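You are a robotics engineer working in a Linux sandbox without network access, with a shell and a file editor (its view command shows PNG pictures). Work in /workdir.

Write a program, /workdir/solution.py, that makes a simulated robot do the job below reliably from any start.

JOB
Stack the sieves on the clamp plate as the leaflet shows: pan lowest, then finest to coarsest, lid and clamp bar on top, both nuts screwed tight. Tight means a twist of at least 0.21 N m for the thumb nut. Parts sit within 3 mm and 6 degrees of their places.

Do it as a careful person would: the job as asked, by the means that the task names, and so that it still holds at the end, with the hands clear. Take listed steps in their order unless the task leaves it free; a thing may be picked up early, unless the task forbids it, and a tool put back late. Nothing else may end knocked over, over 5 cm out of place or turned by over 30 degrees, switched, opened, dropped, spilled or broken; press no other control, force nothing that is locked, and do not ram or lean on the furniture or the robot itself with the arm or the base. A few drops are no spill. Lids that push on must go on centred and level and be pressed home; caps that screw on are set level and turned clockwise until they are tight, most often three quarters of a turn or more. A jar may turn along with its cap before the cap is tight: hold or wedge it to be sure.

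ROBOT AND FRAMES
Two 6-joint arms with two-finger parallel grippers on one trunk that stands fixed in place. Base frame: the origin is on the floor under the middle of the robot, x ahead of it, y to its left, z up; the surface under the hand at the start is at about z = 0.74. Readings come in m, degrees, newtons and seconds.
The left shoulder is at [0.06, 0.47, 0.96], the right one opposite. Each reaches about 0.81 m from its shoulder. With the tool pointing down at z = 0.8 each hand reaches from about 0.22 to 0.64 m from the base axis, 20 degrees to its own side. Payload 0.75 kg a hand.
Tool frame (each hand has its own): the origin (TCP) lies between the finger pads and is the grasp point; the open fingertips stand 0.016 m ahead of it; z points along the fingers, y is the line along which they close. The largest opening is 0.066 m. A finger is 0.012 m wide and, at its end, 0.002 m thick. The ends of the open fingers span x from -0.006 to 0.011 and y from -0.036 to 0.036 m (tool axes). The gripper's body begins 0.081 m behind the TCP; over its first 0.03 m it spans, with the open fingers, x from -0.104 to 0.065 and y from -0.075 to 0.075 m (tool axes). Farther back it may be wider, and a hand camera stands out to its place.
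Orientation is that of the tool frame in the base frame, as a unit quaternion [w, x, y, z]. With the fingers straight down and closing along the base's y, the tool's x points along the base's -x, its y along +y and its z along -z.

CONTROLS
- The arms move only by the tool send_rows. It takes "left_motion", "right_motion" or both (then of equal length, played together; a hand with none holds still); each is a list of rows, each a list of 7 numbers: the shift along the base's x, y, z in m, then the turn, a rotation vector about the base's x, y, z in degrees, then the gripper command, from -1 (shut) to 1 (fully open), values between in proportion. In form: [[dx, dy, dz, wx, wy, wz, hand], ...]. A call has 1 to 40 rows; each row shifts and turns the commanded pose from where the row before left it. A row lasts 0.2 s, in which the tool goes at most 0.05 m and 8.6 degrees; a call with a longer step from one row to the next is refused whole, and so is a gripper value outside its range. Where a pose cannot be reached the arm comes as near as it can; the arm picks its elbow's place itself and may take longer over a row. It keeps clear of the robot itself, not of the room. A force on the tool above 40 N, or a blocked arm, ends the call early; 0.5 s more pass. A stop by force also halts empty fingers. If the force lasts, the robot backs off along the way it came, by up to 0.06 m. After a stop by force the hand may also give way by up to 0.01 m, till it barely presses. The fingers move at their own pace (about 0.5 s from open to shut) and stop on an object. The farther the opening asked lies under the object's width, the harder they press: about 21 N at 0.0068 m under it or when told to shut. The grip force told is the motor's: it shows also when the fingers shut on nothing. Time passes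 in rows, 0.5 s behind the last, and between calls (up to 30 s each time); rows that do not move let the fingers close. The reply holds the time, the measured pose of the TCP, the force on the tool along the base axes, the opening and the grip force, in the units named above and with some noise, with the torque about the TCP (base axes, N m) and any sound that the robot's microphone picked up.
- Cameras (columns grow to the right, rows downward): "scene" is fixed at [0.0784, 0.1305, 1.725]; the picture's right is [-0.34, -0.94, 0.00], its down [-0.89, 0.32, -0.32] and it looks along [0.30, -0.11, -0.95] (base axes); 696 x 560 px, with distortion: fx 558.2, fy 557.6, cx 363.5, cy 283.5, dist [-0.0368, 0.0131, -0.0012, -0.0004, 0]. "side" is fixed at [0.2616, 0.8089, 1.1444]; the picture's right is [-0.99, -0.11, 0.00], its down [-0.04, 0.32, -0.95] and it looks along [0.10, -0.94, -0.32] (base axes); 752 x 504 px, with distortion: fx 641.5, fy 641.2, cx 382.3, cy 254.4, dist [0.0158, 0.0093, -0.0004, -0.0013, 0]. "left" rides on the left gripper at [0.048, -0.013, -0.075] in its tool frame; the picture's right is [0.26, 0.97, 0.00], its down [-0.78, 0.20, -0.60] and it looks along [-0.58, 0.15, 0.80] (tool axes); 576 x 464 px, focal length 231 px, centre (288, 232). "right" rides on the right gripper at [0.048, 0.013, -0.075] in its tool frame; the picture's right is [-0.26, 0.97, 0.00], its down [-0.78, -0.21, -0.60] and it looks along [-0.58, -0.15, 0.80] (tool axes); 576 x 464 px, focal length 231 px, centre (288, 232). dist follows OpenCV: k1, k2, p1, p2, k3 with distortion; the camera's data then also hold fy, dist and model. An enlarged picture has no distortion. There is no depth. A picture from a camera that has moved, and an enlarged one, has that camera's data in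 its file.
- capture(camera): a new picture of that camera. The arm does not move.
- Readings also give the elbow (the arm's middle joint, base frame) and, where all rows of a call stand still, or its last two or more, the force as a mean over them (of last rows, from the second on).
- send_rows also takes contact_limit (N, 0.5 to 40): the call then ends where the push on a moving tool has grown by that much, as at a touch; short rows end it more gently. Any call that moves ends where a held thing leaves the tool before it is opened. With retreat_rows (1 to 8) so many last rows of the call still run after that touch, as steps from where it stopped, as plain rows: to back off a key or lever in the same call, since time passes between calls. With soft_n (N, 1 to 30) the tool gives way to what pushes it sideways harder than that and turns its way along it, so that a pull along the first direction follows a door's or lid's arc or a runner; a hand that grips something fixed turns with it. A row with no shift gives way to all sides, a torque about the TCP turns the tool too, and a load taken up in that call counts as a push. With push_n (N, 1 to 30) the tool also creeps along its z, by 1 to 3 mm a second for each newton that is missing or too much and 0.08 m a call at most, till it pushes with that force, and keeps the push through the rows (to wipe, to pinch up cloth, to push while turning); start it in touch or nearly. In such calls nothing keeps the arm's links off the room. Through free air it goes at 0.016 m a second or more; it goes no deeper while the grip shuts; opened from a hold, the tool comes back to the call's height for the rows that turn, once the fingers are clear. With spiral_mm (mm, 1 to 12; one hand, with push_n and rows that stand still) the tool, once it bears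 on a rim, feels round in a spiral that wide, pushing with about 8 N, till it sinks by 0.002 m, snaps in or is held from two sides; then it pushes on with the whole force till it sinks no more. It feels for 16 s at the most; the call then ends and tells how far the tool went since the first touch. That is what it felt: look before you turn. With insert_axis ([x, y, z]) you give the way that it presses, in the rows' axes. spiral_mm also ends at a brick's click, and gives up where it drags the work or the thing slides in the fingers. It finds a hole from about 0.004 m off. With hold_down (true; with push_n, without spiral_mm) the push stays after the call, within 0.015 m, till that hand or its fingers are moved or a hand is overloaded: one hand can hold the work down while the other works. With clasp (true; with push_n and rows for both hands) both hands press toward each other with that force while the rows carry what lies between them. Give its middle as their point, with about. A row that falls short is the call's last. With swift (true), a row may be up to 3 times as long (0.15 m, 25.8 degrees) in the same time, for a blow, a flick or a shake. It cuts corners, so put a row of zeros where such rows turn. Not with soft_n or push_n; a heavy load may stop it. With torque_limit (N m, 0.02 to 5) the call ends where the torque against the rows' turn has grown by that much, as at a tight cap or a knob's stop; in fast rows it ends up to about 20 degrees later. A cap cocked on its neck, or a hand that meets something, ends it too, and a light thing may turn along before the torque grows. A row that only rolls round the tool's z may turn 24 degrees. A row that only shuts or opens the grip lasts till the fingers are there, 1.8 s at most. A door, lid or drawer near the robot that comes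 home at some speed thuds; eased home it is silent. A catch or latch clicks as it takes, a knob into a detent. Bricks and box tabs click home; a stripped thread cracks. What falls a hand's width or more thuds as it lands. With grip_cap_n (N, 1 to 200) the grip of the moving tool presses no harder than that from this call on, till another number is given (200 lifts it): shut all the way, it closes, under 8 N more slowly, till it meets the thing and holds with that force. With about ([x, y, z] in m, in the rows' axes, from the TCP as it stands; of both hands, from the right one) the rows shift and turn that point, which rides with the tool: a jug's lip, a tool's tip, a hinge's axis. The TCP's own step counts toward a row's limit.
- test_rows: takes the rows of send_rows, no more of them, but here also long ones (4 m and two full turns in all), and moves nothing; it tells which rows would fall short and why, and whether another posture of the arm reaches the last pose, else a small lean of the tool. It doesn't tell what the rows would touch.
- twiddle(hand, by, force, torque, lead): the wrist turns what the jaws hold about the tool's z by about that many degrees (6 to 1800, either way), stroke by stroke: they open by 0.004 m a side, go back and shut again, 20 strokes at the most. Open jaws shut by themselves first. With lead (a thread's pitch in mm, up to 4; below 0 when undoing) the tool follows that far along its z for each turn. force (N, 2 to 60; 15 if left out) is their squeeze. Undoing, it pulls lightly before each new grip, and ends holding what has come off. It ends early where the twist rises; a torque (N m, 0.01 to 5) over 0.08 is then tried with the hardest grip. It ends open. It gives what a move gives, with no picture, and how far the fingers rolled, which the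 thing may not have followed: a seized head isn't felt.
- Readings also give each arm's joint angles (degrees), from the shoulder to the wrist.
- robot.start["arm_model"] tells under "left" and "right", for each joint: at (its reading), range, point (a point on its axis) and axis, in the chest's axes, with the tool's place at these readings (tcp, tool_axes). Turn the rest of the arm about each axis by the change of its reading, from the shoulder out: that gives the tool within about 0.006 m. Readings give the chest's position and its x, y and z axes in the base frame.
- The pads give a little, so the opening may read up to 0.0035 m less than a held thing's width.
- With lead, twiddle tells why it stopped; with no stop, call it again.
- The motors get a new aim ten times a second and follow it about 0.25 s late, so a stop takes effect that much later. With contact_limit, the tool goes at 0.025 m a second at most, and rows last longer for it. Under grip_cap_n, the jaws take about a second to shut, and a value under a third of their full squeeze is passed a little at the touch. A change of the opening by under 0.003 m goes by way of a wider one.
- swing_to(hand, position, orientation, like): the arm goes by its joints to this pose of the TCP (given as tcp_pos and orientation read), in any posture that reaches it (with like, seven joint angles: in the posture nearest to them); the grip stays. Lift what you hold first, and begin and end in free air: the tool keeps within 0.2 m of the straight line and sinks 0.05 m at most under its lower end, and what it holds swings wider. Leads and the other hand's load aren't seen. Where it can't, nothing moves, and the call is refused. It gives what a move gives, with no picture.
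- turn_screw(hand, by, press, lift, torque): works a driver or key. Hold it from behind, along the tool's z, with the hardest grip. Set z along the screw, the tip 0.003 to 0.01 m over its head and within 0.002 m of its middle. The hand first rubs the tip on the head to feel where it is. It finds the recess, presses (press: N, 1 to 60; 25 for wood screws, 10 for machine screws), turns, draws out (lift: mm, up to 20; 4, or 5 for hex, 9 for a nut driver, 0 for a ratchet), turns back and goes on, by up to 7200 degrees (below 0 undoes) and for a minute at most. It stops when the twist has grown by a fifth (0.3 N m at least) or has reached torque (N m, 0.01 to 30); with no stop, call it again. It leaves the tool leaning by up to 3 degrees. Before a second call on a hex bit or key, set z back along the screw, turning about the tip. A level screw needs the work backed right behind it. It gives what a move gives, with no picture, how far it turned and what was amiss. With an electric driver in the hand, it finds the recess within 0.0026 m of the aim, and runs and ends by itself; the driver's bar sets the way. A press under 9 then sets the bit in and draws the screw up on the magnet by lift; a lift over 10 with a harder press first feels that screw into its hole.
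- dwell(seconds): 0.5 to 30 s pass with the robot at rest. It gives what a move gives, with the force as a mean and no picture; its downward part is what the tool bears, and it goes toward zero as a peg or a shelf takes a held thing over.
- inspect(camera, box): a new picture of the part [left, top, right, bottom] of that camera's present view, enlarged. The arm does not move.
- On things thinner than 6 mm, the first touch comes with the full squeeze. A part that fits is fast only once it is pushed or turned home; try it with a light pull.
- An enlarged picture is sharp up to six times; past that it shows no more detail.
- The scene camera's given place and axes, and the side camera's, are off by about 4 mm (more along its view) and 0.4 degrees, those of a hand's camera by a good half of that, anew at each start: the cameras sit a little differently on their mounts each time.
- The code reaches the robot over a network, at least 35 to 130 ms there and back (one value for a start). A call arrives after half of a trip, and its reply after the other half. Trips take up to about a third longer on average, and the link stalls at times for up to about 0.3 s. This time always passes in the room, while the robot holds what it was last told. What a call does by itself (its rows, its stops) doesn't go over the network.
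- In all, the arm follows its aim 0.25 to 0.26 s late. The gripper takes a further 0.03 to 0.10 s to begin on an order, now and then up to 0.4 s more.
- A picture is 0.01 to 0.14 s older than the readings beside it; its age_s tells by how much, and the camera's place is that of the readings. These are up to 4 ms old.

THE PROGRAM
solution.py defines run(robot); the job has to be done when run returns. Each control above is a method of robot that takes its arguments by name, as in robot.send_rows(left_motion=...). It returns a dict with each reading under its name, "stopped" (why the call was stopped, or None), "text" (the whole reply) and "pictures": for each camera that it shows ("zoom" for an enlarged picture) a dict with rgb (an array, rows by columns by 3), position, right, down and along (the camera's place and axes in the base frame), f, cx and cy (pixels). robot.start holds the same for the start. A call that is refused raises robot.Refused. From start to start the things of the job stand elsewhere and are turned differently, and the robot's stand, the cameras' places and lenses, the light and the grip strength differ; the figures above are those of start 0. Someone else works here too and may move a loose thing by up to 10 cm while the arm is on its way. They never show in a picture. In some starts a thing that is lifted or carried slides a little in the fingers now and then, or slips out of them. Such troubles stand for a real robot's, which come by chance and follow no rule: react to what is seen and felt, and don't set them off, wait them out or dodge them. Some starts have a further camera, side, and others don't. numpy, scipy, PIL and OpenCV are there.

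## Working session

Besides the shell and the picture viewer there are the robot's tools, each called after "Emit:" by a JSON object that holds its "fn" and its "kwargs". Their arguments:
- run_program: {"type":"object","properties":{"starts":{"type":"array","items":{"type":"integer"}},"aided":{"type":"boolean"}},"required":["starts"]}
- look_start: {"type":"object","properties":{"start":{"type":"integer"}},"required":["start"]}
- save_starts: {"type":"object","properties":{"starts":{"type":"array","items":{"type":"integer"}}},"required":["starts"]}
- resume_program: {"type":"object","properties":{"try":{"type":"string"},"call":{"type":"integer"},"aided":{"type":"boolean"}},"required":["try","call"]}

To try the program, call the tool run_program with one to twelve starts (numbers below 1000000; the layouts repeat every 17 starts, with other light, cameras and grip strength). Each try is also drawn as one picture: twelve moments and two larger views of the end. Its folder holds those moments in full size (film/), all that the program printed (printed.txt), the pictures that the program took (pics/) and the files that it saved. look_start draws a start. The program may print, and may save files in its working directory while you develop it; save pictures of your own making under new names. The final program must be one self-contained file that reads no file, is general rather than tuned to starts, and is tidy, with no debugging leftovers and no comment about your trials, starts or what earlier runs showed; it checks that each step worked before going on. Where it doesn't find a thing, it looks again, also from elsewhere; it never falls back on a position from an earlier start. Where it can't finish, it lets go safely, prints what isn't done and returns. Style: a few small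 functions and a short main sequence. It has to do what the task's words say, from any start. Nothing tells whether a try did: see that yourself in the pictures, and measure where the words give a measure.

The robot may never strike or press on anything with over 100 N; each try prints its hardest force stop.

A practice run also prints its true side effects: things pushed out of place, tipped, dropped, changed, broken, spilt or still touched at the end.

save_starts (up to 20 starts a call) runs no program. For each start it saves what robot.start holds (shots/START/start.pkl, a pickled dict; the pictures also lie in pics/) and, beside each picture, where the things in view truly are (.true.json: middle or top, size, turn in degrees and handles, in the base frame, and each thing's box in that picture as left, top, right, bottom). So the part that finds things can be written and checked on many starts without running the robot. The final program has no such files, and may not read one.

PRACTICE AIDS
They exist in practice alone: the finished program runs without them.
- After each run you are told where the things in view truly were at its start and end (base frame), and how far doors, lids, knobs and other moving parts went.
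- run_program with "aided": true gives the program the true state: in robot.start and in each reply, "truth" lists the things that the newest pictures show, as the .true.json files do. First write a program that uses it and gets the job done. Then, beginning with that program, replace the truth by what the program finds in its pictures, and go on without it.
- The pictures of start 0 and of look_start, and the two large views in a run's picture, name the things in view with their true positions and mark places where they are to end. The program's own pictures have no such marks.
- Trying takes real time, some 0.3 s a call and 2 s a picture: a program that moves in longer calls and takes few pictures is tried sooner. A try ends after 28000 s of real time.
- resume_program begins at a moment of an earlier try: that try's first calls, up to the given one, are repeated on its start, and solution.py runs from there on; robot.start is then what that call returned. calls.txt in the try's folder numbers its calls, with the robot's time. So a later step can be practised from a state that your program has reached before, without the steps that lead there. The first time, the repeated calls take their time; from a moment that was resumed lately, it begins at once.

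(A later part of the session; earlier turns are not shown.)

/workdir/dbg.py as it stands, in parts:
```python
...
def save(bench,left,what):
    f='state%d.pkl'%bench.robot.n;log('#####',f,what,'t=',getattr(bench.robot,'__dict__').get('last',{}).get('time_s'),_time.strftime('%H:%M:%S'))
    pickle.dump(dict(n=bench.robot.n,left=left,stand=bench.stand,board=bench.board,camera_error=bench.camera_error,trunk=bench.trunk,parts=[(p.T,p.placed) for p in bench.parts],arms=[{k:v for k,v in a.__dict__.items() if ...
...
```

View /tmp/ends.png

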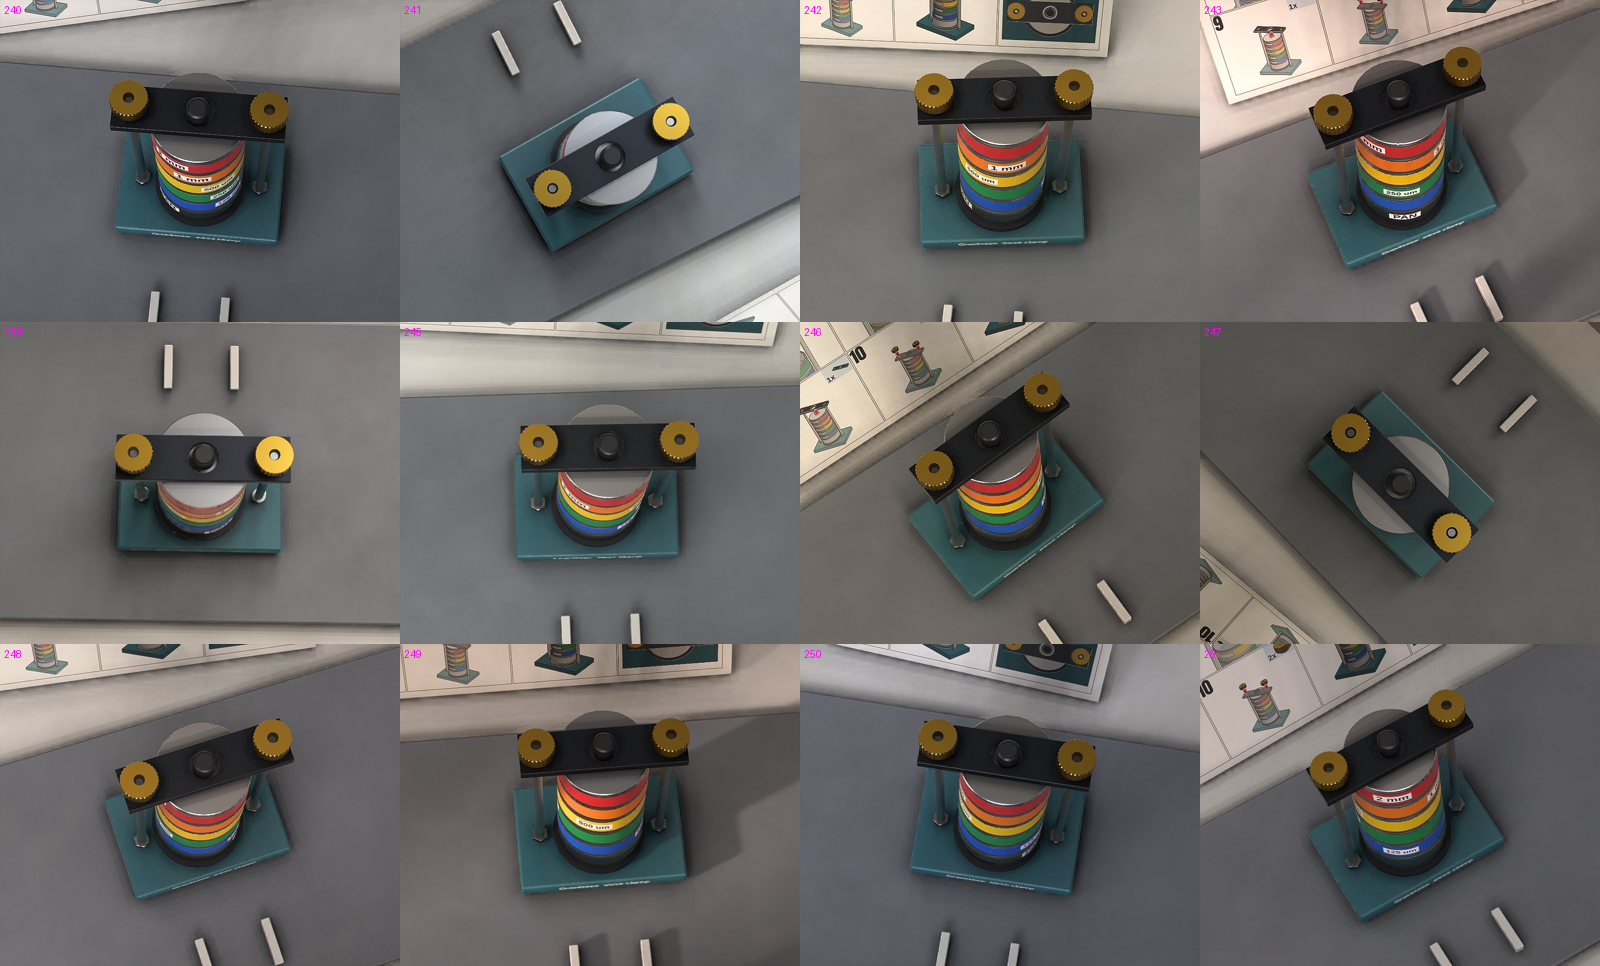

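```bash
cd /workdir && python3 - <<'E'
import glob,os
from PIL import Image,ImageDraw
tiles=[]
for r in ('052_start244','052_start245'):
    fs=sorted(glob.glob(f'runs/{r}/pics/*.png'),key=lambda f:int(os.path.basename(f).split('_')[0]))
    k=[os.path.basename(f).split('_')[1][0] for f in fs]
    s=''.join(k)
    import re
    for m in re.finditer(r'[lr]szszzz',s):
        i=m.start(); tiles+= [fs[i-2],fs[i-1],fs[i],fs[i+1]]
print(tiles)
tiles=tiles[:16]
im=Image.new('RGB',(1600,322*((len(tiles)+3)//4)))
for i,f in enumerate(tiles):
    p=Image.open(f).convert('RGB').resize((400,322))
    if 'scene' not in f:p=p.rotate(180)
    ImageDraw.Draw(p).text((4,4),f[14:],fill=(255,0,255));im.paste(p,(400*(i%4),322*(i//4)))
im.save('/tmp/slips.png')
E
```

```text
['runs/052_start244/pics/303_left.png', 'runs/052_start244/pics/305_left.png', 'runs/052_start244/pics/313_left.png', 'runs/052_start244/pics/319_scene.png', 'runs/052_start244/pics/328_left.png', 'runs/052_start244/pics/330_left.png', 'runs/052_start244/pics/338_left.png', 'runs/052_start244/pics/343_scene.png', 'runs/052_start245/pics/093_left.png', 'runs/052_start245/pics/095_left.png', 'runs/052_start245/pics/103_left.png', 'runs/052_start245/pics/107_scene.png', 'runs/052_start245/pics/456_left.png', 'runs/052_start245/pics/461_left.png', 'runs/052_start245/pics/488_left.png', 'runs/052_start245/pics/492_scene.png']
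```

View /tmp/slips.png

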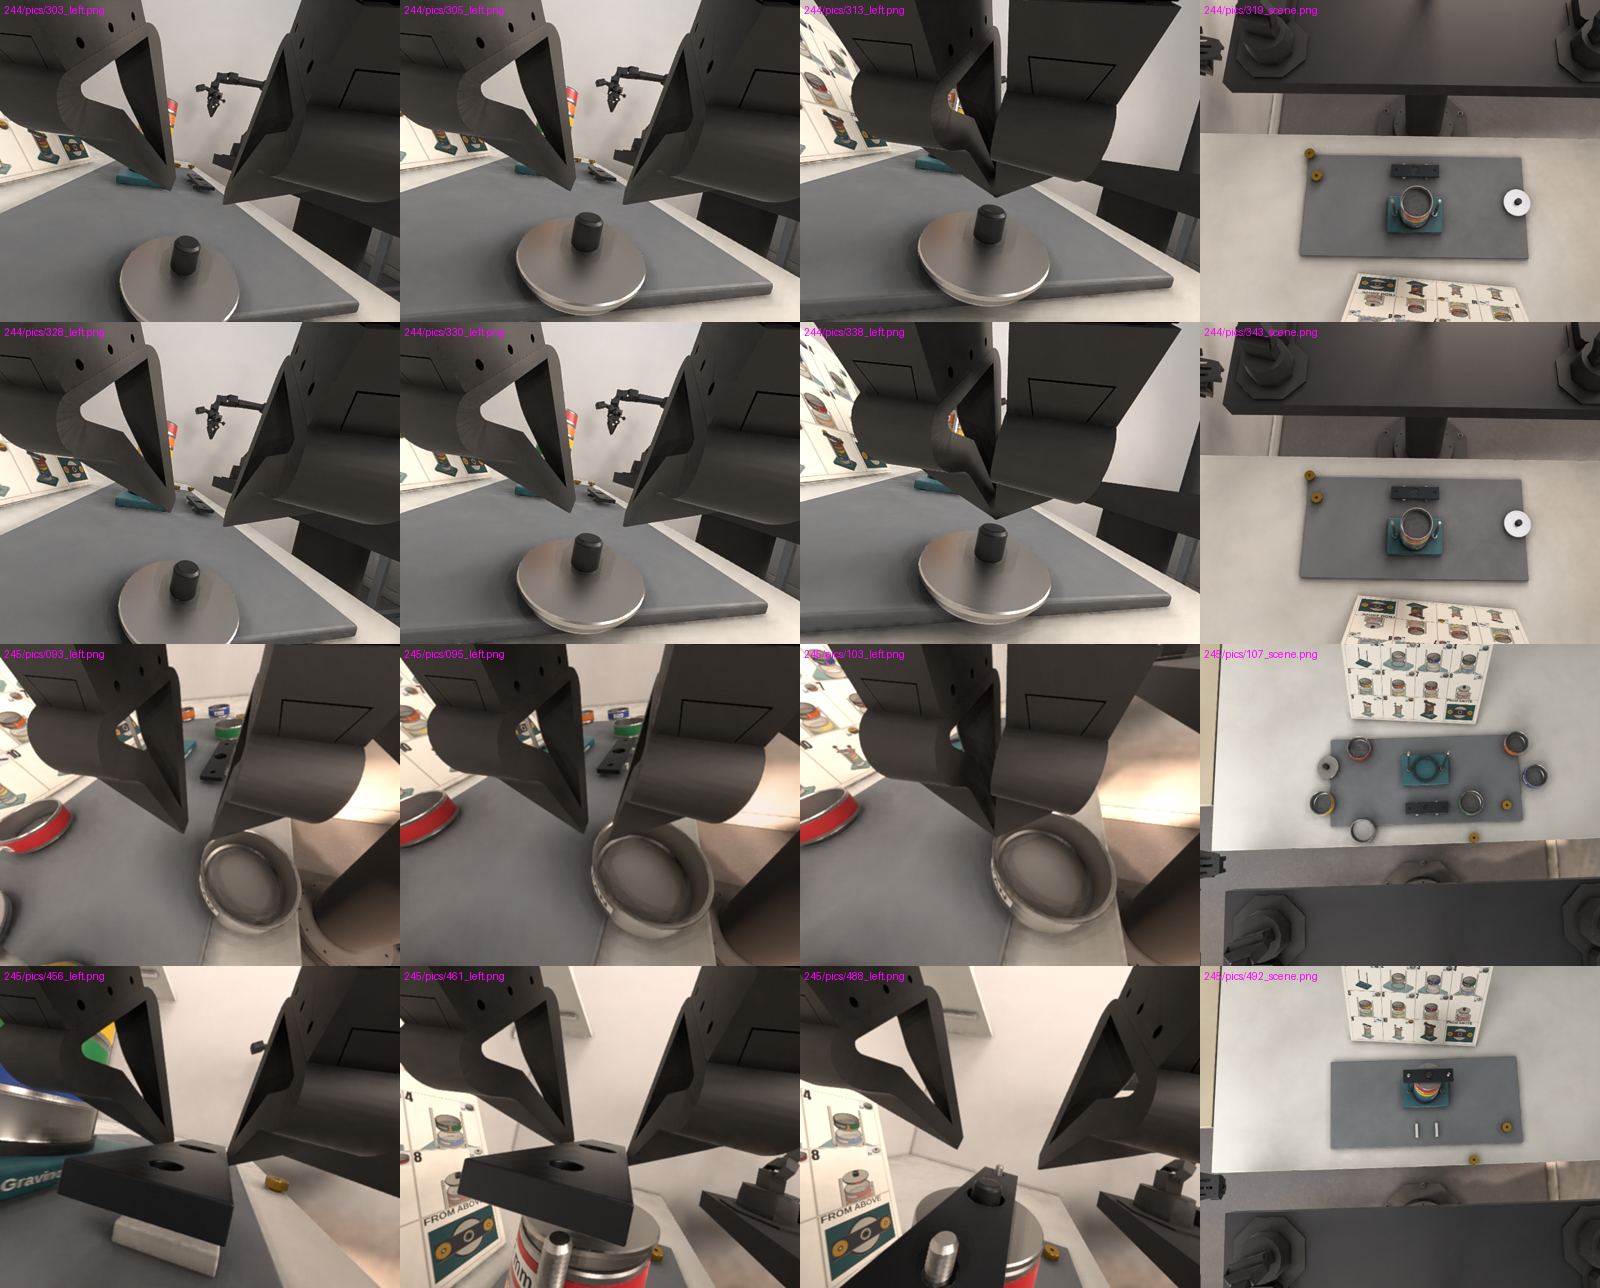

